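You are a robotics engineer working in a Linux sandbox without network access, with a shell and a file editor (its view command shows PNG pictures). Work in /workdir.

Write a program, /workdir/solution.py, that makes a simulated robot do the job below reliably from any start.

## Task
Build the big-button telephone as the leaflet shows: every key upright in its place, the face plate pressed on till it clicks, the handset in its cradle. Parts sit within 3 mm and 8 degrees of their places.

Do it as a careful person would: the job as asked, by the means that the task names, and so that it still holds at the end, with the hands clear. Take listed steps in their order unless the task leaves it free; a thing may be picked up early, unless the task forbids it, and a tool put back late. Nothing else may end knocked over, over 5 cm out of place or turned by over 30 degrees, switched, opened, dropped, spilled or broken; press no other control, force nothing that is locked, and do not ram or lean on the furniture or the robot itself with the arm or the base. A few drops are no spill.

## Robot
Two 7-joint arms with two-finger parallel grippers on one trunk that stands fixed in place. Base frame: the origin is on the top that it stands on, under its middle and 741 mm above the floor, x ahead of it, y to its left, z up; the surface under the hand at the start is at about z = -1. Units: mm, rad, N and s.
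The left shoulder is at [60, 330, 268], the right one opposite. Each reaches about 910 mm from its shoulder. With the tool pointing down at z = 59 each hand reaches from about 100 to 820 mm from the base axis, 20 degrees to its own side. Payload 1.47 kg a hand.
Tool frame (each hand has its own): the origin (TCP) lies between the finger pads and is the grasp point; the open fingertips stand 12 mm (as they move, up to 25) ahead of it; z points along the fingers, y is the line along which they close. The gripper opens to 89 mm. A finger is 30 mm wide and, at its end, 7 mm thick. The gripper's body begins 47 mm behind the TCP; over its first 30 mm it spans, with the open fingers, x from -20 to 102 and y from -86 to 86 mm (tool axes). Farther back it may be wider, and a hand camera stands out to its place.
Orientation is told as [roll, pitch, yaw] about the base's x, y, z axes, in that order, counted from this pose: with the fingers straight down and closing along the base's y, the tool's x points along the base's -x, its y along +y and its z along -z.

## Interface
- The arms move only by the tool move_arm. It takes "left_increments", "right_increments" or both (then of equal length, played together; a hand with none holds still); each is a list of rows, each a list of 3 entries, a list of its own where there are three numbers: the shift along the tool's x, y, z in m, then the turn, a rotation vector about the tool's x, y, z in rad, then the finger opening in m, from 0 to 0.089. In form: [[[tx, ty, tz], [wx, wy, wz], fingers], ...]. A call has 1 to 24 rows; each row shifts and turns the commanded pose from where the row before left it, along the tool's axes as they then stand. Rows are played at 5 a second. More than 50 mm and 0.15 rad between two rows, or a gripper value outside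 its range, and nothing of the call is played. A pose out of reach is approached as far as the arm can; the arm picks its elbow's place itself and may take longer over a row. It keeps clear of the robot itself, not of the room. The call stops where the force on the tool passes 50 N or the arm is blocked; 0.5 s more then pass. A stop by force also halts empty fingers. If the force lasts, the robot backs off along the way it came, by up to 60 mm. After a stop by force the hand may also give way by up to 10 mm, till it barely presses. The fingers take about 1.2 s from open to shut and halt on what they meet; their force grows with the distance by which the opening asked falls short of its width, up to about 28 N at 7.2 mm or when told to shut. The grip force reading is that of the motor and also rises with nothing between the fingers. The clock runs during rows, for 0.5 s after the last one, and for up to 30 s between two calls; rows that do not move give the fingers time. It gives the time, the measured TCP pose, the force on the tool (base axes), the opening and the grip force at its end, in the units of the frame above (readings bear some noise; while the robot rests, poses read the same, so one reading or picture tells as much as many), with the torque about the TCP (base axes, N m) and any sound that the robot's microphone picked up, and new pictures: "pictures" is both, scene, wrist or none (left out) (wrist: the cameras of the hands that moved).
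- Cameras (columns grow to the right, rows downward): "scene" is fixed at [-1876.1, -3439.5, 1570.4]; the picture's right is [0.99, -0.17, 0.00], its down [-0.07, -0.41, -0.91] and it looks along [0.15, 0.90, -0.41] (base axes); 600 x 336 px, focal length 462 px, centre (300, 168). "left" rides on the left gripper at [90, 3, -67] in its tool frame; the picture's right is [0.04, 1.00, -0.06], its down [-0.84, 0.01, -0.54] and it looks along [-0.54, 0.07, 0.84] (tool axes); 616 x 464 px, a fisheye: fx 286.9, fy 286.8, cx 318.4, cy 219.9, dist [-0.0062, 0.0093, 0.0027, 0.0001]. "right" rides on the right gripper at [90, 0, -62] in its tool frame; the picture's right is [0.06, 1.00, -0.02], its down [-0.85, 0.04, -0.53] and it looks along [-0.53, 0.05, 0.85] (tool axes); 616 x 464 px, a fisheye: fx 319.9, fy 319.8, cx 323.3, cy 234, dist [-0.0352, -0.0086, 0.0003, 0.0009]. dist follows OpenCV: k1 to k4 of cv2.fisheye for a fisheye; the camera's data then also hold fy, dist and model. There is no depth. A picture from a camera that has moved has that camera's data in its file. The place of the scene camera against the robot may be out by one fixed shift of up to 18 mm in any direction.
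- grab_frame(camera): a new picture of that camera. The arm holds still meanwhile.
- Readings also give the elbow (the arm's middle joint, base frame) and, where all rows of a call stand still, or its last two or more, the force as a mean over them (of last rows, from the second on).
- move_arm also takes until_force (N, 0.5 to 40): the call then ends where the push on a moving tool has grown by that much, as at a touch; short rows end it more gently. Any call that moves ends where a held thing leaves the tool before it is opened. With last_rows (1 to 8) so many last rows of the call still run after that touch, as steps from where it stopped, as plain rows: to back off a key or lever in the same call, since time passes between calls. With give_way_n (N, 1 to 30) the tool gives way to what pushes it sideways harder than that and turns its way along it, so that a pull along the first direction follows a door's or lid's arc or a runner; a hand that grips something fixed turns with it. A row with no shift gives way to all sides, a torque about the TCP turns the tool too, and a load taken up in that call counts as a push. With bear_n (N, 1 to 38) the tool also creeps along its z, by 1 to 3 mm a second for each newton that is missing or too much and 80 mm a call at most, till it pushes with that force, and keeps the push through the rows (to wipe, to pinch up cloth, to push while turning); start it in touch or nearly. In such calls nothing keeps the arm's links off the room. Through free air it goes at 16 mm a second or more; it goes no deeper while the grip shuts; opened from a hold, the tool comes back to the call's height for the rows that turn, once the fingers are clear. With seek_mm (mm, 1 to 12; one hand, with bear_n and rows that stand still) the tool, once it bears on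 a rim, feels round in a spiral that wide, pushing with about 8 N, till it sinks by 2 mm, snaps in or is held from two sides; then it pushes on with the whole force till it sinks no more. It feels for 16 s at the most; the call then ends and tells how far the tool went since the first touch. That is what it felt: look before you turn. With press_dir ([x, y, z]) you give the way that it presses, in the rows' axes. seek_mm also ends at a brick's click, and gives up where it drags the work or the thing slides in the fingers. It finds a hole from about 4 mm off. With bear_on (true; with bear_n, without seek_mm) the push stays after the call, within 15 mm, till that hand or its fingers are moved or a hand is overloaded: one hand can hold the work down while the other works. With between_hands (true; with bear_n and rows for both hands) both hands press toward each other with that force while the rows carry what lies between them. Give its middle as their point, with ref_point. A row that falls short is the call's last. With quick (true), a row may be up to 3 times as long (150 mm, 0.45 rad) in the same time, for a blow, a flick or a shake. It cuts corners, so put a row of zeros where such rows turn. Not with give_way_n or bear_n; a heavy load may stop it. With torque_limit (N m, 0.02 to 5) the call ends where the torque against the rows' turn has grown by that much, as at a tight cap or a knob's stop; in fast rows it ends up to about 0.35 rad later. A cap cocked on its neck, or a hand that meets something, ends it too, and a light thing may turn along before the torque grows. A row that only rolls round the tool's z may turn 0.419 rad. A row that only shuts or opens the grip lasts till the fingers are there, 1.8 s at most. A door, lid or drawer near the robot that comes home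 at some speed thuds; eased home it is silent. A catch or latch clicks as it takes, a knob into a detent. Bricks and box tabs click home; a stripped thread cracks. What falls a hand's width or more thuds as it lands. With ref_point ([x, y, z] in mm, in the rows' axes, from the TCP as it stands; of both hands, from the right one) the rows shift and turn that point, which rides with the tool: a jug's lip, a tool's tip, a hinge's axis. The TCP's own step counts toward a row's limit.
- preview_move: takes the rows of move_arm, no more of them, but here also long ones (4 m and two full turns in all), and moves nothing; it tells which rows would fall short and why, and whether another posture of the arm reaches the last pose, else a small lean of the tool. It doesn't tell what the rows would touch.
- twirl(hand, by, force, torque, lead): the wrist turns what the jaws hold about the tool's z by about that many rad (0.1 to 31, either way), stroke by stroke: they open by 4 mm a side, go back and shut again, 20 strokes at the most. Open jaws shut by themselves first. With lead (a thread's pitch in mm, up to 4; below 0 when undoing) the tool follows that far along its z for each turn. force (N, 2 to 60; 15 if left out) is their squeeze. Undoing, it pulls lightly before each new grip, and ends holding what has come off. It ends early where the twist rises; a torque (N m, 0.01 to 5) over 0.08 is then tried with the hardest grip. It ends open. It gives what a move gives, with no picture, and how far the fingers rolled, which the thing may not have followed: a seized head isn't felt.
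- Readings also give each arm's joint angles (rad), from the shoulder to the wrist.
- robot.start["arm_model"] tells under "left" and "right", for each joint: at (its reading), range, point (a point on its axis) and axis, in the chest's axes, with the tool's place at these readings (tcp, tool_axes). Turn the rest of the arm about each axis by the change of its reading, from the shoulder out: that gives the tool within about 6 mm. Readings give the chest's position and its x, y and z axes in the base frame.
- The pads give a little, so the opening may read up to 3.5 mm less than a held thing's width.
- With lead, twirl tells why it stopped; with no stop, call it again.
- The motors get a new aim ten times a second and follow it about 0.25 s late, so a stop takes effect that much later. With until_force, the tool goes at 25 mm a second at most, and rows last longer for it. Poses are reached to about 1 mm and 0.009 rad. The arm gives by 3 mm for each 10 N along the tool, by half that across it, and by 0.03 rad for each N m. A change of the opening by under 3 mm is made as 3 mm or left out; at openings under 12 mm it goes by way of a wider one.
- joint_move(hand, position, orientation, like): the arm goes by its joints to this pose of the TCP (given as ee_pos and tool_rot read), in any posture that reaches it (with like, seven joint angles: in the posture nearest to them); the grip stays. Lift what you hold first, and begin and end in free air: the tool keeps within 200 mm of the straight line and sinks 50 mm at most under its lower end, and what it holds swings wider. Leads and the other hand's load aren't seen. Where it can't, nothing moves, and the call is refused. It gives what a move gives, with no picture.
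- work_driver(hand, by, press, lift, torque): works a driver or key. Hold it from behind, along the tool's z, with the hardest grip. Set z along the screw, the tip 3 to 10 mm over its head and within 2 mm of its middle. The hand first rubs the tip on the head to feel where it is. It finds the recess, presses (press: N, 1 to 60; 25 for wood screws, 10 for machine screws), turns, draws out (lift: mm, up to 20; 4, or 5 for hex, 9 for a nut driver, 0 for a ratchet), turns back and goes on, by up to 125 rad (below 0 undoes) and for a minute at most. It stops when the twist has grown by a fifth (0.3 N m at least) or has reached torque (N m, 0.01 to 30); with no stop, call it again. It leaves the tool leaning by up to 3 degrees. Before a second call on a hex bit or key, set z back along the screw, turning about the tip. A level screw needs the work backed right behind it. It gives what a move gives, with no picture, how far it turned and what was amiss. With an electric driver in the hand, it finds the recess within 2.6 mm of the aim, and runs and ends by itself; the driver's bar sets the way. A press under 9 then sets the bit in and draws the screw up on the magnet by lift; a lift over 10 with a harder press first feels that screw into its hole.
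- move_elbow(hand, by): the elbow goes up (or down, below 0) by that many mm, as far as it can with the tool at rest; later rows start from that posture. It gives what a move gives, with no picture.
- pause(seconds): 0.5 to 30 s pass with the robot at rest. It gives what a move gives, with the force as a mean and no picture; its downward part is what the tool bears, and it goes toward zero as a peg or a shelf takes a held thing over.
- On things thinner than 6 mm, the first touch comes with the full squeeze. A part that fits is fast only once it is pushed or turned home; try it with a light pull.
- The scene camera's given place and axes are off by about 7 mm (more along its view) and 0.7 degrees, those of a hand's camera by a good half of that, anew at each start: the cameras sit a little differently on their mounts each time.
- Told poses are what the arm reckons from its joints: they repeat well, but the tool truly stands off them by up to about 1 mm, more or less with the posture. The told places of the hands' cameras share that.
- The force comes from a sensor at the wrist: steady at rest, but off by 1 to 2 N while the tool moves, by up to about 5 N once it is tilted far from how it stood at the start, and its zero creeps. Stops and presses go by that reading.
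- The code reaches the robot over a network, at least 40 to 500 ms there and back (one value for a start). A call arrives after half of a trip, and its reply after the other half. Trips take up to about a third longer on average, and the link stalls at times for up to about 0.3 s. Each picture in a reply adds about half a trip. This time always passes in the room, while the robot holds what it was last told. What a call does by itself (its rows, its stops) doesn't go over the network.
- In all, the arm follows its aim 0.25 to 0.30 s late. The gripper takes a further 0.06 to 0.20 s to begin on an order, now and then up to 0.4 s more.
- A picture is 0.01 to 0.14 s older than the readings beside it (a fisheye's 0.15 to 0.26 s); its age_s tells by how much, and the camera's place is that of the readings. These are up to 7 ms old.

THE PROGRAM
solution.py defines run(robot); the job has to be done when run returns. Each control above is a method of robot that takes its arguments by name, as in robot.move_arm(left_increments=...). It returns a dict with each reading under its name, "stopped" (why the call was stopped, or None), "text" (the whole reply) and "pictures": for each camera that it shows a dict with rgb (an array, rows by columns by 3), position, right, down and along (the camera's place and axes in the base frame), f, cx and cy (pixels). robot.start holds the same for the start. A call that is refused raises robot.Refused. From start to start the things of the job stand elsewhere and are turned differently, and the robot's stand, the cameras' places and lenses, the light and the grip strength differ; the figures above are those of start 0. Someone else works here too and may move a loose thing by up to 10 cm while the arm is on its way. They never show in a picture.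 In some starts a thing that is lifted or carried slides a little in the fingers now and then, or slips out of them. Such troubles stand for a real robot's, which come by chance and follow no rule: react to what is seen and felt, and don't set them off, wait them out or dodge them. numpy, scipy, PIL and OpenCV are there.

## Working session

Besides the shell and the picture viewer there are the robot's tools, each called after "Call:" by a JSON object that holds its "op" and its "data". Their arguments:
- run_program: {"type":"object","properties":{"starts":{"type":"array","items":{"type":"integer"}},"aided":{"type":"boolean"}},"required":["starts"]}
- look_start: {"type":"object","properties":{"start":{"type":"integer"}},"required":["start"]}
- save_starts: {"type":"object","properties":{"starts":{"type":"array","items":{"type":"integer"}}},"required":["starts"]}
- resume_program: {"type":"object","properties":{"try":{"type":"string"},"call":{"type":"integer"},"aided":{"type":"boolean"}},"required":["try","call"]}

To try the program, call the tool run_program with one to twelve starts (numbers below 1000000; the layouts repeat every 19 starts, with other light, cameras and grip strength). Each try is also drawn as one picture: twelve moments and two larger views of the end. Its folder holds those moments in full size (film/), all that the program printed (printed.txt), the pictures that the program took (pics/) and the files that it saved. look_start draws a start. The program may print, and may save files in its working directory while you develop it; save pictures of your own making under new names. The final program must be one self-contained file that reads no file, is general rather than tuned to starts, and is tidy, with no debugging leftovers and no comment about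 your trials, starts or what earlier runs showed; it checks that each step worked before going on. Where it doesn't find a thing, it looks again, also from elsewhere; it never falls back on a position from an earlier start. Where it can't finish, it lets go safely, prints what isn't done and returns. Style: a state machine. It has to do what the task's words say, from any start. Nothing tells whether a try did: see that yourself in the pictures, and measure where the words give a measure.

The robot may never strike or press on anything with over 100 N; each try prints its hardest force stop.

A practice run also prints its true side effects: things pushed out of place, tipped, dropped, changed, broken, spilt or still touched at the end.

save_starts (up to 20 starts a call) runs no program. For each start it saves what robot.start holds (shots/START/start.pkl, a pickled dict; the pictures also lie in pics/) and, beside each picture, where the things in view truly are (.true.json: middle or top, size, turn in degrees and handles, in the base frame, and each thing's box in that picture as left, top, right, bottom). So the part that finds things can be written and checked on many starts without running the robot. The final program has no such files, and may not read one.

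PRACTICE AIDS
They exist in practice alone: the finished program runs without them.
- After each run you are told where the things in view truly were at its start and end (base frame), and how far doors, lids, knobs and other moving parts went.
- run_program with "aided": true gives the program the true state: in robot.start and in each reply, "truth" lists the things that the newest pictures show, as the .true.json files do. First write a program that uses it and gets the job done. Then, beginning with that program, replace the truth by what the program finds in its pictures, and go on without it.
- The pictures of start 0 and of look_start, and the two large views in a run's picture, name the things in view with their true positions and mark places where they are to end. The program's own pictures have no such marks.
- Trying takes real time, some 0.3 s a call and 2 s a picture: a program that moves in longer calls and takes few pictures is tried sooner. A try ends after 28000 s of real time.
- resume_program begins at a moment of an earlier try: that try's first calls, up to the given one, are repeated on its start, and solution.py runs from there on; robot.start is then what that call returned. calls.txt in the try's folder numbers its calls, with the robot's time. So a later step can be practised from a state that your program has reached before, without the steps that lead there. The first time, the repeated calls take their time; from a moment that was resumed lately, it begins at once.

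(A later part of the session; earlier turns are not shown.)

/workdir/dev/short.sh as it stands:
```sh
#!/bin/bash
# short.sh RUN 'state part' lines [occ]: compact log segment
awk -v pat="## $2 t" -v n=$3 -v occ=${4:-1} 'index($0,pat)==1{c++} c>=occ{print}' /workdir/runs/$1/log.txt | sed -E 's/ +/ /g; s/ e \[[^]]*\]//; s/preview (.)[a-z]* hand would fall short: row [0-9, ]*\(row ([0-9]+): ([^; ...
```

```bash
cd /workdir && dev/short.sh 023_start25 'inspect key #' 34 1 150 | grep -v -E "swivel|view"
```

```text
## inspect key # t103.0
## search key # t103.0
 mv r t106.0 n10 [363.8 -74.9 131.5] rot [-0.1 20. 16.4] F [ 0. -0.7 -0.2] w 88.4 0.0 q [ 0.7 0.1 -0. 2.1 0.1 1.2 -2.9] 
 mv r t116.9 n8 [526.2 -57.9 131.5] rot [-0.2 20.2 5.4] F [-0.1 -0.5 -0.4] w 88.4 0.0 q [ 0.6 0.6 -0.1 1.5 0.2 1.4 -2.8] 
 mv r t124.7 n11 [ 517.9 -342.6 131.8] rot [ 0.1 20.1 -25.8] F [-0.3 0.1 -0.4] w 88.4 0.0 q [ 0.2 0.3 -0.4 1.9 0.2 1.3 -2.9] 
 mv r t128.9 n8 [ 347.2 -353. 131.6] rot [ 0.1 20. -26.3] F [-0.1 -0.3 -0.4] w 88.4 0.0 q [ 0.3 -0.2 -0.4 2.5 0. 1.2 -2.8] 
 mv r t135.0 n11 [ 206.7 -116. 131.5] rot [-0.1 19.9 34.5] F [-0.2 -0.7 -0.3] w 88.4 0.1 q [ 0.8 -0.3 0. 2.6 0.1 1.2 -2.9] 
 note key # (137.0, -268.6, -2.2) yaw -100.2 tilt 1.9 0.98
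## inspect key # t135.0
 mv r t143.8 n24 [ 437.8 -389. 299.1] rot [ 0.1 -3.1 -149.3] F [ 0. 0. -0.4] w 88.4 0.1 q [-0.1 -0.3 -0.1 2.1 -0.1 1.3 -0.6] 
 mv r t145.3 n4 [ 480.6 -439.5 330.4] rot [ 0. 0. 179.7] F [-0.1 -0.3 -0.6] w 88.4 0.1 q [-0.2 -0.2 -0.1 1.9 -0. 1.4 -0.2] 
 mv l t155.4 n24 [275.2 -88.6 143.7] rot [11. 10.6 -3.3] F [ 0.2 -0.3 0.1] w 88.8 0.0 q [ 1.9 0.5 -1. 1.9 0.4 1.3 -2.5] 
 mv l t157.9 n9 [ 209.1 -257.3 83.5] rot [ 0.1 20.1 -49.9] F [0. 0. 0.1] w 88.4 0.0 q [ 1.6 1. -0.6 1. 0.6 1.6 -3. ] 
 note key # (136.5, -272.2, -7.1) yaw -99.3 tilt 2.2 0.99
## pick key # t157.9
      5  pv l row 23 the arm would meet the robot's body
      4  pv l row 24 the arm would meet the robot's body
      4  pv l row 23 the arm would meet the robot's body
      2  pv l row 24 the arm would meet the robot's body
      2  pv l row 23 the arm would meet the robot's body
 pv l row 24 the arm would meet the robot's body
      3  pv l row 23 the arm would meet the robot's body
      3  pv l row 24 the arm would meet the robot's body
      3  pv l row 23 the arm would meet the robot's body
      3  pv l row 24 the arm would meet the robot's body
key #, pick: no way to take it
## regroup key # t157.9
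```

```bash
cd /workdir && ls && wc -l src/* && cat dev/build.sh && cat dev/near.py && ls -d */ && ls runs 2>/dev/null | tail
```

```text
__pycache__
dev
pics
runs
shots
solution.py
src
start0
view
   155 src/10_geometry.py
   214 src/20_arm.py
   214 src/30_vision.py
    71 src/40_housing.py
   380 src/45_parts.py
    90 src/47_tumbled.py
   161 src/50_bench.py
   217 src/60_pilot.py
   485 src/70_machine.py
  1987 total
#!/bin/bash
# usage: build.sh final | dev [extra files]
cd /workdir
mode=$1; shift
if [ "$mode" = final ]; then
  cat src/*.py | grep -v '# DEV$' > solution.py
else
  cat src/*.py dev/trace.py "$@" > solution.py
fi
python3 -m py_compile solution.py && wc -l solution.py

# only the keys that lie close to the robot
def HOOK(b, state):
    p = b.part
    if state is State.INSPECT and (p not in b.bench.keys or p.pose and not p.handled and p.pose.p[0] > 170):
        b.bench.all = getattr(b.bench, "all", list(b.bench.parts)); p.skip = True
        b.bench.parts.remove(p); b.bench.parts.append(p)
        return State.WITHDRAW if all(q.seated or hasattr(q, "skip") for q in b.bench.parts) else State.CHOOSE
    return state
_snap = snapshot
def snapshot(b, state):
    keep = b.bench.parts; b.bench.all = getattr(b.bench, "all", list(keep)); b.bench.parts = b.bench.all
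    try: return _snap(b, state)
    finally: b.bench.parts = keep
__pycache__/
dev/
pics/
runs/
shots/
src/
start0/
view/
020_start25
020_start29
020_start36
020_start5
020_start7
021_start25
021_start36
021_start5
022_start25
023_start25
```

```bash
cd /workdir && cat src/10_geometry* src/20_arm*
```

```text
"""Builds the big-button telephone with two arms and their hand cameras.

Lengths are in mm, angles in rad and forces in N. Every part has a frame whose x
points to the right of the finished telephone, y to its far end and z up.
"""
import collections
import contextlib
import enum
import functools
import heapq
import itertools
import re

import cv2
import numpy as np
from scipy.spatial.transform import Rotation


# --------------------------------------------------------------------------- geometry

UP = np.array([0.0, 0.0, 1.0])
FINGERS_DOWN = np.diag([-1.0, 1.0, -1.0])
norm = np.linalg.norm


def turn(vector):
    return Rotation.from_rotvec(vector).as_matrix()


def turn_vector(matrix):
    return Rotation.from_matrix(matrix).as_rotvec()


def spin(angle):
    c, s = np.cos(angle), np.sin(angle)
    return np.array([[c, -s, 0.0], [s, c, 0.0], [0.0, 0.0, 1.0]])


def wrap(angle):
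    return (angle + np.pi) % (2 * np.pi) - np.pi


def lean_and_yaw(matrix):
    """Splits a rotation into a spin about the vertical and the lean that follows it."""
    axis = np.array([-matrix[1, 2], matrix[0, 2], 0.0])
    lean = axis / max(norm(axis), 1e-9) * np.arctan2(norm(axis), matrix[2, 2])
    level = turn(-lean) @ matrix
    return lean, np.arctan2(level[1, 0], level[0, 0])


class Pose:
    """A place p with axes R."""

    def __init__(self, p=(0.0, 0.0, 0.0), R=np.eye(3)):
        self.p, self.R = np.array(p, float), np.array(R, float)

    def __matmul__(self, other):
        return Pose(self.p + self.R @ other.p, self.R @ other.R)

    def __call__(self, points):
        return np.asarray(points) @ self.R.T + self.p

    def __repr__(self):
        x, y, z = self.p
        return f"({x:.1f}, {y:.1f}, {z:.1f}) yaw {np.degrees(self.yaw):.1f} tilt {np.degrees(self.tilt):.1f}"

    def local(self, points):
        return (np.asarray(points) - self.p) @ self.R

    def inverse(self):
        return Pose(-self.p @ self.R, self.R.T)

    def moved(self, shift, rotation=(0.0, 0.0, 0.0)):
        """Shifted, and turned about its own origin, along the outer axes."""
        return Pose(self.p + shift, turn(rotation) @ self.R)

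    def raised(self, height):
        return Pose(self.p + height * UP, self.R)

    def at_height(self, z):
        return self.raised(z - self.p[2])

    @property
    def yaw(self):
        return lean_and_yaw(self.R)[1]

    @property
    def tilt(self):
        return np.arccos(np.clip(self.R[2, 2], -1, 1))


class Box:
    """A block that spans from corner `low` to corner `high` in the frame `pose`."""

    def __init__(self, low, high, pose=Pose()):
        low, high = np.array(low, float), np.array(high, float)
        self.pose, self.half = pose @ Pose((low + high) / 2), abs(high - low) / 2

    def placed(self, pose):
        return Box(-self.half, self.half, pose @ self.pose)

    def distance(self, points):
        """Distance to the surface, below zero inside."""
        excess = abs(self.pose.local(points)) - self.half
        return norm(np.maximum(excess, 0), axis=-1) + np.minimum(excess.max(-1), 0)

    @property
    def corners(self):
        return self.pose(self.half * list(itertools.product((-1, 1), repeat=3)))

    def surface(self, spacing):
        axes = [np.linspace(-h, h, int(np.ceil(2 * h / spacing)) + 1) for h in self.half]
        grid = np.stack(np.meshgrid(*axes), -1).reshape(-1, 3)
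        return self.pose(grid[(abs(grid) > self.half - 1e-6).any(1)])

    def entry(self, eye, points, margin=0.0):
        """Where the ray from the eye through each point meets the block, in shares of the point's distance."""
        origin = self.pose.local(eye)
        ray = self.pose.local(points) - origin + 1e-9
        a, b = (-self.half - margin - origin) / ray, (self.half + margin - origin) / ray
        enters, leaves = np.minimum(a, b).max(-1), np.maximum(a, b).min(-1)
        return np.where((enters < leaves) & (leaves > 0), enters, np.inf)

    def hides(self, eye, points, margin=0.0):
        return self.entry(eye, points, margin) < 1


class Post:
    """An upright cylinder."""

    def __init__(self, centre, radius, bottom, top):
        self.centre, self.radius, self.bottom, self.top = np.array(centre[:2], float), radius, bottom, top

    def distance(self, points):
        aside = norm(points[..., :2] - self.centre, axis=-1) - self.radius
        beyond = np.maximum(self.bottom - points[..., 2], points[..., 2] - self.top)
        return np.hypot(np.maximum(aside, 0), np.maximum(beyond, 0)) + np.minimum(np.maximum(aside, beyond), 0)

    def entry(self, eye, points, margin=0.0):
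        """As for the block round it."""
        bounds = Box(np.r_[self.centre - self.radius, self.bottom], np.r_[self.centre + self.radius, self.top])
        return bounds.entry(eye, points, margin)


def clearance(points, obstacles):
    return min((obstacle.distance(points).min() for obstacle in obstacles), default=np.inf)


class Setback(Exception):
    """A step did not work out; the state machine decides how to go on."""


class Missing(Setback):
    """The part is not where it was thought to be."""


# --------------------------------------------------------------------------- arms

WIDE_OPEN = 89.0
ROWS_A_CALL = 24
TWIST_LIMIT, EASY_TWIST = np.radians(186), np.radians(172)
WRIST_REACH = (150.0, 640.0)
TUCKED_SWIVEL = 2.7
LEANS = (0.0, 0.18, -0.18, 0.35, -0.35, 0.5, -0.5, -0.62, 0.75, 1.0)


def tip_length(opening):
    """How far the fingertips stand ahead of the TCP; they swing on 55 mm links."""
    return np.sqrt(55.0 ** 2 - (opening / 2 - 9.0) ** 2) - 30.3


def finger_blocks(opening):
    tip, inner = tip_length(opening), opening / 2
    return [block for side in (1, -1) for block in (
        Box((-15, side * inner, tip - 46), (15, side * (inner + 7), tip)),
        Box((-8, side * inner, tip - 46), (8, side * (inner + 16), tip - 16)))]


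def hand_blocks(opening):
    """The finger links, the gripper's body, the wrist and the camera."""
    tip, inner = tip_length(opening), opening / 2
    links = [block for side in (1, -1) for block in (
        Box((-16, side * inner, -50), (18, side * (inner + 26), tip - 32)),
        Box((-16, side * 10, -70), (18, side * (inner / 2 + 64), tip - 52)))]
    return links + [Box((-21, -60, -77), (28, 60, -47)), Box((-32, -60, -150), (32, 60, -77)),
                    Box((-42, -42, -290), (42, 42, -120)), Box((70, -18, -95), (106, 18, -47))]


@functools.lru_cache(maxsize=None)
def hand_points(opening):
    """Points all over the hand, in the tool's frame."""
    return np.vstack([block.surface(5.0) for block in finger_blocks(opening)]
                     + [block.surface(18.0) for block in hand_blocks(opening)])


def tool_axes(yaw, lean=0.0):
    """Fingers down, leaning about the line along which they close; above zero this lifts the camera."""
    return spin(yaw) @ turn((0.0, lean, 0.0)) @ FINGERS_DOWN


def pinch(point, yaw, lean, width):
    """The tool's pose with the pads over a point and their lowest corner level with it."""
    middle = point + 15 * (np.cos(lean) + abs(np.sin(lean))) * UP
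    return Pose(middle, tool_axes(yaw, lean)) @ Pose((0.0, 0.0, 15 - tip_length(width)))


class Arm:
    """One arm: keeps track of its commanded pose and turns poses into rows."""

    def __init__(self, robot, side):
        self.robot, self.side = robot, side
        self.outward = 1 if side == "left" else -1
        self.shoulder = np.add(robot.start["chest position"], robot.start["arm_model"][side]["point"][1])
        self.parking = Pose((480.0, 440.0 * self.outward, 330.0), tool_axes(np.pi))
        self.reply = robot.start
        self.aim = self.pose
        self.opening = min(self.width + 0.2, WIDE_OPEN)
        self.mount_error = Pose()
        self.clicked = self.tucked = False
        self.trail = collections.deque(maxlen=80)
        self.camera_in_tool = self.pose.inverse() @ View(self).camera

    def reading(self, name):
        return np.array(self.reply[f"{self.side}_{name}"], float)

    @property
    def pose(self):
        axes = Rotation.from_euler("xyz", self.reading("tool_rot")).as_matrix() @ FINGERS_DOWN
        return Pose(self.reading("ee_pos"), axes)

    @property
    def width(self):
        return float(self.reading("gripper_width"))

    @property
    def force(self):
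        return self.reading("contact_force")

    def wrist(self, pose):
        return pose((0.0, 0.0, -247.0))

    def heading(self, pose):
        x, y, _ = self.wrist(pose) - self.shoulder
        return np.arctan2(y, x)

    def reach_margin(self, pose):
        """How far the wrist joint is from the nearest and the farthest that it can go."""
        span = pose.R.T @ (self.wrist(pose) - self.shoulder)
        distance = np.hypot(norm(span[:2]) - 76.0, span[2])
        return min(distance - WRIST_REACH[0], WRIST_REACH[1] - distance)

    def twist(self, pose):
        """The last joint's turn for this pose, 0 with the camera on the side away from the shoulder."""
        return wrap(lean_and_yaw(pose.R @ FINGERS_DOWN)[1] - self.heading(pose) + np.pi)

    def twist_now(self):
        joint = self.outward * self.reading("joint angles")[6]
        return joint + wrap(self.twist(self.aim) - joint)

    def twist_after(self, twist, pose):
        """The twist at `pose`, reached the short way round if the last joint allows it."""
        nearest = twist + wrap(self.twist(pose) - twist)
        return nearest if abs(nearest) <= TWIST_LIMIT else self.twist(pose)

    def rows(self, poses):
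        rows = []
        for before, after in zip([self.aim] + poses, poses):
            step = before.inverse() @ after
            rows.append([(step.p / 1000).tolist(), turn_vector(step.R).tolist(), self.opening / 1000])
        return rows

    def can_follow(self, poses):
        """Asks the robot whether the arm would get through these poses, less those that matter least to the way."""
        poses, track = list(poses), np.array([np.r_[pose.p, 50 * pose.R.ravel()] for pose in [self.aim] + poses])
        while len(poses) > ROWS_A_CALL:
            steps = norm(np.diff(track, axis=0), axis=1)
            least = np.argmin(steps[1:] + steps[:-1] - norm(track[2:] - track[:-2], axis=1))
            track = np.delete(track, least + 1, axis=0)
            del poses[least]
        try:
            reply = self.robot.preview_move(**{f"{self.side}_increments": self.rows(poses)})
        except self.robot.Refused:
            return False
        trace("preview", reply["text"]) if "fall short" in reply["text"] else None  # DEV
        return "fall short" not in reply["text"]

    def play(self, poses, opening=None, settle=0, picture=False, **options):
        """Goes through the poses, one a row, then rests for `settle` rows. Tells why it stopped, if it did."""
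        if opening is not None:
            self.opening = float(np.clip(opening, 0, WIDE_OPEN))
        poses = list(poses) or [self.aim]
        poses += [poses[-1]] * max(settle, 3 * picture)
        while poses:
            now, poses = poses[:ROWS_A_CALL], poses[ROWS_A_CALL:]
            if picture and not poses:
                options["pictures"] = "wrist"
            self.reply = self.robot.move_arm(**{f"{self.side}_increments": self.rows(now)}, **options)
            trace_move(self, now, options)  # DEV
            self.clicked |= bool(re.search("heard:.*(snap|click)", self.reply["text"]))
            short = "out of reach" in self.reply["text"] or norm(self.pose.p - now[-1].p) > 8
            stopped = self.reply["stopped"] or ("the arm fell short" if short else None)
            if stopped or "bear_n" in options or "give_way_n" in options:
                self.aim = self.pose
                return stopped
            self.aim = now[-1]
        return None

    def trust_readings(self):
        """In free air the commanded pose lies within the arm's resolution of the measured one."""
        pose = self.pose
        shift = np.clip(0.8 * (self.aim.p - pose.p), -0.7, 0.7)
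        rotation = np.clip(0.9 * turn_vector(self.aim.R @ pose.R.T), -0.007, 0.007)
        self.aim = pose.moved(shift, rotation)

    def correction(self, target):
        """The aim that takes up what the tool is off a target by more than the arm's resolution, or None."""
        shift, rotation = (target.p - self.pose.p) * (1, 1, 0), turn_vector(target.R @ self.pose.R.T)
        shift, rotation = shift * (abs(shift) > 0.6), rotation * (abs(rotation) > 0.0055)
        return self.aim.moved(shift, rotation) if shift.any() or rotation.any() else None

    def line(self, *targets, step=30.0):
        """Poses along straight lines from the commanded pose through the targets."""
        poses = []
        for start, end in zip((self.aim,) + targets, targets):
            shift, rotation = end.p - start.p, turn_vector(end.R @ start.R.T)
            count = int(np.ceil(max(norm(shift) / step, norm(rotation) / 0.145) - 1e-4))
            poses += [start.moved(shift * k / count, rotation * k / count) for k in range(1, count + 1)]
        return poses or [self.aim]

    def go(self, *targets, step=30.0, **options):
        return self.play(self.line(*targets, step=step), **options)

    def grip(self, opening):
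        self.play([], opening=opening)

    def bear(self, force):
        """Pushes straight down with this force, giving way sideways."""
        self.play([], settle=4, bear_n=force, give_way_n=1.0, press_dir=(-UP @ self.aim.R).tolist())

    def ease(self):
        """Takes a push off step by step; let go at once, the bent arm would spring sideways."""
        for force in (26.0, 18.0, 11.0, 5.0, 1.0):
            if self.force[2] > 1.2 * force + 1.5:
                self.bear(force)

    def seek(self):
        self.play([], settle=2, bear_n=6.0, seek_mm=3.0, press_dir=(-UP @ self.aim.R).tolist())

    @property
    def elbow_swing(self):
        return abs(self.reading("joint angles")[2])

    def swivel(self, angle):
        """Takes up, in free air, the posture with the elbow upright and the shoulder's bulge turned by this angle."""
        heading, twist = self.outward * self.heading(self.aim), self.outward * self.twist(self.aim)
        joints = [float(angle - heading), -0.2, -angle, 1.9, 0.0, 1.4, float(twist)]
        with contextlib.suppress(self.robot.Refused):
            self.reply = self.robot.joint_move(hand=self.side, position=self.reading("ee_pos").tolist(),
                                               orientation=self.reading("tool_rot").tolist(), like=joints)
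            trace_move(self, [self.aim], {"swivel": angle})  # DEV
            self.aim, self.tucked = self.pose, angle > 0

    def look(self):
        """The newest picture of this hand's camera, taken now unless the last move brought one."""
        if self.side not in self.reply["pictures"]:
            self.reply = {**self.reply, "pictures": self.robot.grab_frame(camera=self.side)["pictures"]}
        return trace_view(View(self))  # DEV
        return View(self)
```

```bash
cd /workdir && cat src/50_bench* src/60_pilot*
```

```text
# --------------------------------------------------------------------------- the work place

class Leaflet:
    """The leaflet on its easel behind the housing, which the hands have to keep clear of."""

    SIZE, SLOPE = (412.0, 297.0), turn((np.radians(59), 0.0, 0.0))
    EDGES = rectangle_edges(np.zeros(3), SIZE, ANY_CHANGE)
    LINES = np.vstack([rectangle_edges(np.array([0.0, -14.5, 0.0]), size, ANY_CHANGE)
                       for size in ((133.0, 257.0), (398.0, 85.5))])

    @classmethod
    def find(cls, view, housing):
        """Gives the room that it takes up; all of the room behind the housing if it does not show."""
        plane = housing.pose @ Pose((0.0, 290.0, 100.0), cls.SLOPE)
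        (rough, scale), = find_outlines(view, np.vstack([cls.EDGES, cls.LINES]), plane, np.radians(np.arange(-6, 7)),
                                        3.0, 1, np.arange(0.9, 1.11, 0.025))
        rough = Pose(rough.p, plane.R)

        def arrange(unknowns):
            return rough.moved(unknowns[:3], unknowns[3] * UP), scale + unknowns[4], [view.camera]

        edges = cls.EDGES[view.sees(rough(scale * cls.EDGES[:, :3]))]
        unknowns, (share,) = fit_edges([view], [edges], arrange, (8, 8, 8, 0.1, 0.02), (12, 8, 5, 3, 2))
        pose, scale, _ = arrange(unknowns)
        eye, foot = view.camera.p, pose((0.0, -scale * cls.SIZE[1] / 2, 0.0))
        stretch = (housing.floor - 6 - eye[2]) / (foot[2] - eye[2])
        pose, (x, y) = Pose(eye + stretch * (pose.p - eye), pose.R), stretch * scale * np.array(cls.SIZE) / 2 + 3
        trace("leaflet %.2f" % share, pose((0, -y + 3, 0)), "%.1f" % np.degrees(pose.yaw), round(2 * x - 6))  # DEV
        if share < 0.4:
            return Box((-900, -200, -200), (900, 160, 10), plane)
        return Box((-x, -y, -200), (x, y, 2), pose)


class Bench:
    """What is known of the housing, the parts and the things round them."""

    ROBOT_MAST = (Post((0, 0), 54, -30, 0), Post((0, 0), 49, 0, 56), Post((0, 0), 40, 56, 86),
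                  Box((-125, -27, 86), (74, 27, 108)), Box((-150, -17, 108), (17, 17, 900)), Post((-88, 0), 36, 86, 125))

    def __init__(self, arms):
        self.fixtures, self.feet = list(self.ROBOT_MAST), []
        for arm in arms:
            foot = Pose(arm.shoulder).at_height(0.0)
            self.fixtures += [Box((-57, -57, -30), (57, 57, 200), foot), Post(foot.p, 64, -30, 200),
                              Post(foot.p, 70, 200, 330)]
            self.feet.append(Box((-86, -86, -20), (86, 86, 6), foot))
        self.housing = self.leaflet = self.reader = None
        self.parts, self.keys, self.overviews = [], [], []

    def lay_out(self):
        """Makes the parts, in the leaflet's order, at the housing's scale."""
        scale = self.housing.scale
        self.reader = LegendReader(scale)
        self.keys = [Key(number, scale) for number in range(12)]
        self.parts = [Board("circuit board", scale), Speaker("speaker", scale), Display("display", scale), *self.keys,
                      Plate("face plate", scale), Handset("handset", scale)]

    def find_housing_again(self, view):
        housing, before = self.housing, self.housing.pose
        for pose, _ in find_outlines(view, Housing.EDGES, before, np.arange(-0.8, 0.81, 0.05), 4.0, 3, [housing.scale]):
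            housing.pose = pose
            if housing.refit([view], (10, 10, 1e-5, 0.1, 1e-5), (10, 6, 4, 2), blocks=self.seated_blocks()) > 0.6:
                return
        housing.pose = before

    def seat(self, part):
        return self.housing.spot(part.SEAT)

    def is_started(self, part):
        """Tells whether a part has begun to go into its seat."""
        pose = self.seat(part).inverse() @ part.pose
        turned = min(abs(wrap(pose.yaw - yaw)) for yaw in part.TURNS)
        return norm(pose.p[:2]) < 3 and pose.p[2] < part.ENTRY - 1.5 and turned < 0.3 and pose.tilt < 0.2

    def is_buried(self, view, part, pose):
        """Tells whether a pose would put the part behind the leaflet, into the housing's body or under the table."""
        x, y, z = self.housing.pose.local(pose.p) / self.housing.scale
        if abs(x) < Housing.SIZE[0] / 2 - 5 and abs(y) < Housing.SIZE[1] / 2 - 5:
            fits_in = part.size.max() < 50 or norm(pose.p - self.seat(part).p) < 12
            return not part.handled or z < (-14 if fits_in else -6)
        return z < -Housing.SIZE[2] - 20 or self.leaflet.hides(view.camera.p, pose.p)

    def shows_seated(self, view, part):
        """Tells whether a view shows the part within 3 mm and a few degrees of its place."""
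        seat = self.seat(part)
        pose, share = part.fit(seat, [view], (0.7, 0.7, 0.7, 0.01, 0.01, 0.05), 3.0, blocks=self.seated_blocks())
        trace("check %.2f" % share, seat.inverse() @ pose, trace_error(part, seat))  # DEV
        if part in self.keys and self.reader.confirm(view, part, pose) < 0.8:
            return False
        return share > part.SHOWING and norm(pose.p - seat.p) < 3.0 and abs(wrap(pose.yaw - seat.yaw)) < 0.1

    def seated_blocks(self, but=None):
        return [block for part in self.parts if part.seated and part is not but for block in part.blocks(self.seat(part))]

    def stems(self):
        return [self.housing.block(key.SEAT + key.STEM) for key in self.keys if not key.seated]

    def dark_and_pale(self, but):
        """The blocks of all that is known on the mat but one part: those that may show dark, and the pale ones."""
        dark = self.stems() + [self.housing.block(corners) for corners in Housing.BRACKETS]
        pale = [self.housing.block(Housing.BODY)]
        for part in self.parts:
            if part is not but and (part.seated or part.pose):
                body, *raised = part.blocks(self.seat(part) if part.seated else part.pose)
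                (pale if part.PALE else dark).append(body)
                dark += raised
        return dark, pale

    def low_obstacles(self, but):
        return sum(self.dark_and_pale(but), [])

    def lies_awry(self, part):
        """Tells whether the part is a key that has come down tilted or on top of something."""
        return part in self.keys and part.handled and (part.pose.tilt > 0.3 or part.pose.p[2] > self.housing.floor + 7)

    def clutter(self, spot, radius):
        """0 if the mat round a spot showed bare in an overview, and up to 1 if something lay there."""
        grid = plane_grid(spot, radius, radius, 2.0)
        blues = [view.colours(grid)[..., 2] for view in self.overviews if view.sees(spot.p[None]).all()]
        return min([1.0] + [30 * np.mean(blue < 0.65 * np.percentile(blue, 80)) for blue in blues])

    def dark_patch(self, view, key, spot):
        """The likeliest place round a spot for a key that shows no legend, or None."""
        dark, pale = self.dark_and_pale(key)
        shades = Shades(view, np.r_[spot[:2], self.housing.pose.p[2]], 130, dark + self.fixtures + self.feet, pale)
        return next((patch for patch in shades.patches() if not key.is_ruled_out(Pose(patch))), None)

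    def find_tumbled(self, views, key, spot):
        """The pose of a key that lies any way up near a spot, by views from several sides; or None."""
        dark, pale = self.dark_and_pale(key)
        solids = dark + pale[1:] + [self.housing.block(corners) for corners in Housing.SOLIDS]
        pose, scores = TumbledKey(key.size, [Shades(view, spot, 70, dark, pale) for view in views], solids).fit()
        fits = [key.fit(pose @ Pose(R=spin(yaw)), views, (2, 2, 2, 0.2, 0.2, 0.2), 3.0)[0] for yaw in (0.0, np.pi)]
        pose = max(fits, key=lambda fit: max(self.reader.confirm(view, key, fit) for view in views))
        trace("tumbled", scores, pose, trace_error(key, pose))  # DEV
        self.last = scores, pose  # DEV
        return pose if scores.min() > 0.03 and scores.sum() > 0.8 else None

    def notice(self, view, parts, floor, tilts=()):
        """Notes where these parts lie, at about the height `floor`. With one key, it notes all that show."""
        if any(part in self.keys for part in parts):
            found = [self.reader.identify(view, spot, self.keys) for spot in self.reader.prints(view, floor)]
            for certainty, key, pose in sorted(found, key=lambda entry: entry[0]):
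                if key and not key.seated and certainty > max(key.least_certainty, key.certainty - 0.03):
                    if not self.is_buried(view, key, pose):
                        self.note(key, pose, certainty)
        for part in parts:
            if part not in self.keys:
                for pose, certainty in part.search(view, floor, tilts):
                    if certainty > part.least_certainty and not (self.is_buried(view, part, pose) or part.is_ruled_out(pose)):
                        self.note(part, pose, certainty)
                        break

    def note(self, part, pose, certainty):
        for other in self.parts:
            if other is not part and other.pose and norm((other.pose.p - pose.p)[:2]) < 10:
                other.forget()
        trace("note", part.name, pose, "%.2f" % certainty) if not part.pose or norm(part.pose.p - pose.p) > 6 else None  # DEV
        part.pose, part.certainty = pose, certainty


# --------------------------------------------------------------------------- planning

CRUISE_HEIGHT = 52.0
SIDESTEPS = [np.zeros(3)] + [length * spin(k * np.pi / 4)[0] for length in (20, 40, 60) for k in range(8)]
OPEN_MIDDLE = (290.0, 0.0)
HUBS = [(), (OPEN_MIDDLE,), ((330.0, 170.0),), ((330.0, -170.0),), ((200.0, 110.0),), ((200.0, -110.0),)]


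class Grasp:
    """A way to hold a part: `held` is its pose in the tool's frame. A rough one is good only for setting it aside."""

    def __init__(self, arm, part, held, width, rough):
        self.arm, self.part, self.held, self.width, self.rough = arm, part, held, width, rough
        self.opening = WIDE_OPEN

    def tool_for(self, pose):
        """Where the tool is when the part has this pose."""
        return pose @ self.held.inverse()

    @property
    def lean(self):
        """The tool's lean when the part is upright."""
        return np.arctan2(self.held.R[0, 2], -self.held.R[2, 2])

    @property
    def resting_tool(self):
        """The tool's axes, at yaw zero, that bring the part as nearly upright as the hand can."""
        middle = (min(LEANS) + max(LEANS)) / 2
        return Pose(R=tool_axes(0.0, np.clip(middle + wrap(self.lean - middle), min(LEANS), max(LEANS))))

    @property
    def length(self):
        """How far the part stretches along the pads."""
        return abs(self.held.R[0]) @ self.part.size

    def likeness(self, other):
        """1 for the same grasp, less for another one with the same hand, and 0 with the other hand."""
        alike = norm(turn_vector(self.held.R @ other.held.R.T)) < 0.1
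        return (self.arm is other.arm) * (1.0 if alike else 0.3)

    def close_on(self, pose):
        """The fingers, closing on a part that lay at this pose, have centred it and turned it square to them."""
        change = self.arm.pose.inverse() @ pose @ self.held.inverse()
        pads = (tip_length(self.width) - 4) * UP
        pitch = turn(turn_vector(change.R) * (0, 1, 0))
        self.held = Pose(change(pads) * (1, 0, 1), pitch) @ Pose(-pads) @ self.held

    def slides(self):
        """Poses that the part may have taken between the fingers, the likeliest first."""
        pads = Pose((tip_length(self.width) - 4) * UP)
        shifts = [x for x in (0, 10, -10, 20, -20, 30, -30) if abs(x) < 5 + self.length / 3]
        for pitch, z, x in itertools.product((0.0, 0.17, -0.17, 0.35, -0.35), (0, 8), shifts):
            yield pads @ Pose((x, 0, z), turn((0.0, pitch, 0.0))) @ pads.inverse() @ self.held

    def points(self):
        return np.vstack([hand_points(round(self.width))] + [block.surface(18.0) for block in self.part.blocks(self.held)])


class Planner:
    """Chooses ways and grasps that the arms can follow and that keep clear of what is on the bench."""

    def __init__(self, bench):
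        self.bench = bench

    def aloft(self, pose, points, height=CRUISE_HEIGHT):
        """The pose, raised until the points pass over all that lies on the table."""
        floor = self.bench.housing.floor if self.bench.housing else 0.0
        return pose.raised(max(0.0, floor + height - pose(points)[:, 2].min()))

    def way_out(self, pose, points):
        """The nearest pose aloft, and well clear of the fixtures, to which the way is straight; or None."""
        aloft, points = self.aloft(pose, points), pose(points)
        near = [fixture for fixture in self.bench.fixtures if clearance(points, [fixture]) < 80]
        for sidestep in SIDESTEPS:
            shift = aloft.p + sidestep - pose.p
            if all(clearance(points + share * shift, near) > 3 + 7 * share for share in (1.0, 0.25, 0.5, 0.75)):
                return aloft.moved(sidestep)
        return None

    def is_free(self, arm, pose, points, margin=6.0):
        return arm.reach_margin(pose) > 0 and clearance(pose(points), self.bench.fixtures) > margin

    def sweep(self, arm, start, end, hubs):
        """Poses from start to end by way of the hubs, with the last joint turning evenly."""
        corners = np.array([start.p, *[(x, y, (start.p[2] + end.p[2]) / 2) for x, y in hubs], end.p])
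        lengths = np.r_[0, np.cumsum(norm(np.diff(corners, axis=0), axis=1) + 1e-6)]
        (lean, yaw), (last_lean, _) = lean_and_yaw(start.R @ FINGERS_DOWN), lean_and_yaw(end.R @ FINGERS_DOWN)
        twist = arm.twist_after(arm.twist_now(), end) - arm.twist_now()

        def pose_at(share):
            place = [np.interp(share * lengths[-1], lengths, values) for values in corners.T]
            leaning = turn(lean + share * (last_lean - lean))
            swing = wrap(arm.heading(Pose(place, leaning @ FINGERS_DOWN)) - arm.heading(start))
            return Pose(place, leaning @ tool_axes(yaw + swing + share * twist))

        shares = np.linspace(0, 1, 25)
        fine = [pose_at(share) for share in shares]
        rows = np.r_[0, np.cumsum([max(norm(b.p - a.p) / 40, norm(turn_vector(b.R @ a.R.T)) / 0.135, 1e-6)
                                   for a, b in zip(fine, fine[1:])])]
        return [pose_at(share) for share in np.interp(np.linspace(0, rows[-1], int(rows[-1]) + 2), rows, shares)]

    def route(self, arm, target, points):
        """The poses of a way to the target for a tool with these points, or None."""
        start, end = (self.way_out(pose, points) or self.aloft(pose, points) for pose in (arm.aim, target))
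        margin = min(6.0, *(clearance(pose(points), self.bench.fixtures) - 1 for pose in (start, end)))
        previews = 0
        for extra, hubs in itertools.product((0.0, 70.0, 220.0), HUBS):
            way = [self.aloft(pose.raised(-extra), points).raised(extra) for pose in self.sweep(arm, start, end, hubs)]
            if all(self.is_free(arm, pose, points, margin) for pose in way[1:]):
                poses = arm.line(*way, target, step=45.0)
                if arm.can_follow(poses):
                    return poses
                previews += 1
                if previews == 3:
                    break
        return None

    def placings(self, grasp, twist):
        """The part's poses in its seat that the arm can give it, the one with the least turning first."""
        arm, found = grasp.arm, []
        for yaw in grasp.part.TURNS:
            tool = grasp.tool_for(self.bench.seat(grasp.part) @ Pose(R=spin(yaw)))
            if abs(arm.twist(tool)) < EASY_TWIST and self.is_free(arm, tool, hand_points(round(grasp.width))):
                found.append((abs(arm.twist(tool) - twist), yaw))
        return sorted(found)

    def grasps(self, part, arms, busy_arm):
        """The ways to take a part from where it lies, the best first."""
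        pose, queue = part.pose, []
        for (tool, width, cost, rough), arm in itertools.product(part.holds(), arms):
            twist, margin = arm.twist(tool), arm.reach_margin(tool)
            if margin > 0 and abs(twist) < EASY_TWIST:
                grasp = Grasp(arm, part, tool.inverse() @ pose, width, rough)
                placings = [] if rough else self.placings(grasp, twist)
                cost += 0.4 * abs(twist - arm.twist_now()) + (0.4 * placings[0][0] if placings else 8)
                cost += 1.6 * max(0, abs(twist) - 2.6) + max(0, 25 - margin) / 8 + 1.5 * (arm is not busy_arm)
                cost += 25 * max(0, (grasp.resting_tool @ grasp.held).tilt - 0.35)
                heapq.heappush(queue, (cost + 4 * sum(map(grasp.likeness, part.failed_grasps)), len(queue), grasp, False))

        ground = min(block.corners[:, 2].min() for block in part.blocks(pose))
        near = [block for block in self.bench.low_obstacles(part) if block.distance(pose.p) < 170]
        near.append(Box((-300, -300, -50), (300, 300, -1), Pose(pose.p).at_height(ground)))
        while queue:
            cost, order, grasp, fitted = heapq.heappop(queue)
            if not fitted:
                heapq.heappush(queue, (cost + self.fit_in(grasp, grasp.tool_for(pose), near), order, grasp, True))
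            elif np.isfinite(cost):
                yield grasp

    def fit_in(self, grasp, tool, obstacles):
        """Gives a grasp the opening that leaves the fingers the most room, and tells how awkward its place is."""
        above = tool.raised(grasp.part.grip_depth + 14)
        if not self.is_free(grasp.arm, tool, hand_points(round(grasp.width)), 4.0):
            return np.inf
        openings = [round(grasp.width + gap) for gap in (16, 11, 7)]
        shut, *rooms = (clearance(tool(hand_points(opening)), obstacles) for opening in [round(grasp.width)] + openings)
        room, grasp.opening = max((min(room, shut + 1.5, 0.2 * (opening - grasp.width)), opening)
                                  for room, opening in zip(rooms, openings))
        points = np.vstack([tool(hand_points(grasp.opening)), above(hand_points(grasp.opening))])
        if room < -3 or clearance(points, self.bench.fixtures) < 4 or not self.way_out(above, hand_points(grasp.opening)):
            return np.inf
        far_out = max(0, abs(points[:, 1]).max() - 520, points[:, 0].max() - 700)
        return 2 * (3.3 - room) + 30 * (room < 0.5) + far_out / 10

    def stances(self, arm, eye, *attitudes):
        """The free ones of the tool poses that have the camera at `eye` and one of these (yaw, lean)."""
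        poses = [Pose(eye, tool_axes(*attitude)) @ Pose(-arm.camera_in_tool.p) for attitude in attitudes]
        return (pose for pose in poses if self.is_free(arm, pose, hand_points(WIDE_OPEN), 12.0))

    def sights(self, arm, spot, eye):
        """Up to three free tool poses that have the camera at `eye` and the spot well in its view."""
        def shows(pose):
            right, down, along = (pose @ arm.camera_in_tool).local(spot)
            return abs(right) < 0.75 * along and -0.55 * along < down < 0.4 * along - 0.3 * abs(right)

        heading = np.arctan2(eye[1] - arm.shoulder[1], eye[0] - arm.shoulder[0])
        attitudes = [(heading + arm.outward * aside, lean)
                     for lean in (0.35, 0.55, 0.0, -0.3) for aside in (0.5, 1.1, 1.8, 2.8, -0.8, -1.5, -2.4)]
        return list(itertools.islice(filter(shows, self.stances(arm, eye, *attitudes)), 3))

    def viewpoints(self, grasp):
        """Poses like that of a grasp, from which the camera looks down on the part."""
        part, arm, points = grasp.part, grasp.arm, hand_points(grasp.opening)
        tool = grasp.tool_for(part.pose)
        lean, _ = lean_and_yaw(tool.R @ FINGERS_DOWN)
        shares = max(0.0, 0.85 - grasp.length / 180), 0.3, 0.0
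        for (height, righting), share in itertools.product(((115, 0.0), (165, 0.0), (205, 0.6)), shares):
            pose = tool.moved(0.0, -righting * lean)
            offset = pose(arm.camera_in_tool.p) - part.pose.p
            rise = height + part.size[2] + part.size.max() / 4 - offset[2]
            pose = self.aloft(pose.moved(np.r_[-share * offset[:2], rise]), points)
            ray = (pose @ arm.camera_in_tool).local(part.pose.p)
            if ray[2] > 0.8 * norm(ray) and self.is_free(arm, pose, points):
                yield pose

    def resting_places(self, grasp):
        """Tool poses that put the held part down on free spots of the mat, the handiest first."""
        arm, part, housing, found = grasp.arm, grasp.part, self.bench.housing, []
        obstacles, radius = self.bench.low_obstacles(part) + self.bench.fixtures, norm(part.size[:2]) / 2
        corners = part.blocks(grasp.resting_tool @ grasp.held)[0].corners
        resting = grasp.resting_tool.moved(-np.r_[corners.mean(0)[:2], grasp.resting_tool(grasp.points())[:, 2].min()])
        for x, y in itertools.product(np.arange(-330.0, 400.0, 25.0), np.arange(-105.0, 170.0, 25.0)):
            spot = housing.spot((x, y, -Housing.SIZE[2]))
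            on_mat = -housing.block(Housing.OVER_THE_MAT).distance(spot.p)
            room = min(clearance(spot.p + 6 * UP, obstacles), on_mat + 0.2 * radius) - radius
            if room < -0.4 * radius or norm((spot.p - arm.shoulder)[:2]) < 270:
                continue
            cost = 5 * self.bench.clutter(spot, radius + 10) + norm(spot.p - arm.aim.p) / 100 - min(room, 30) / 6
            for yaw in np.arange(8) * np.pi / 4:
                tool = spot @ Pose(R=spin(yaw)) @ resting
                if arm.reach_margin(tool) > 15 and abs(arm.twist(tool)) < 2.6:
                    found.append((cost + abs(arm.twist(tool) - arm.twist_now()), tool))
        for _, tool in sorted(found, key=lambda entry: entry[0]):
            if clearance(tool(grasp.points()), obstacles) > 8:
                yield tool
```

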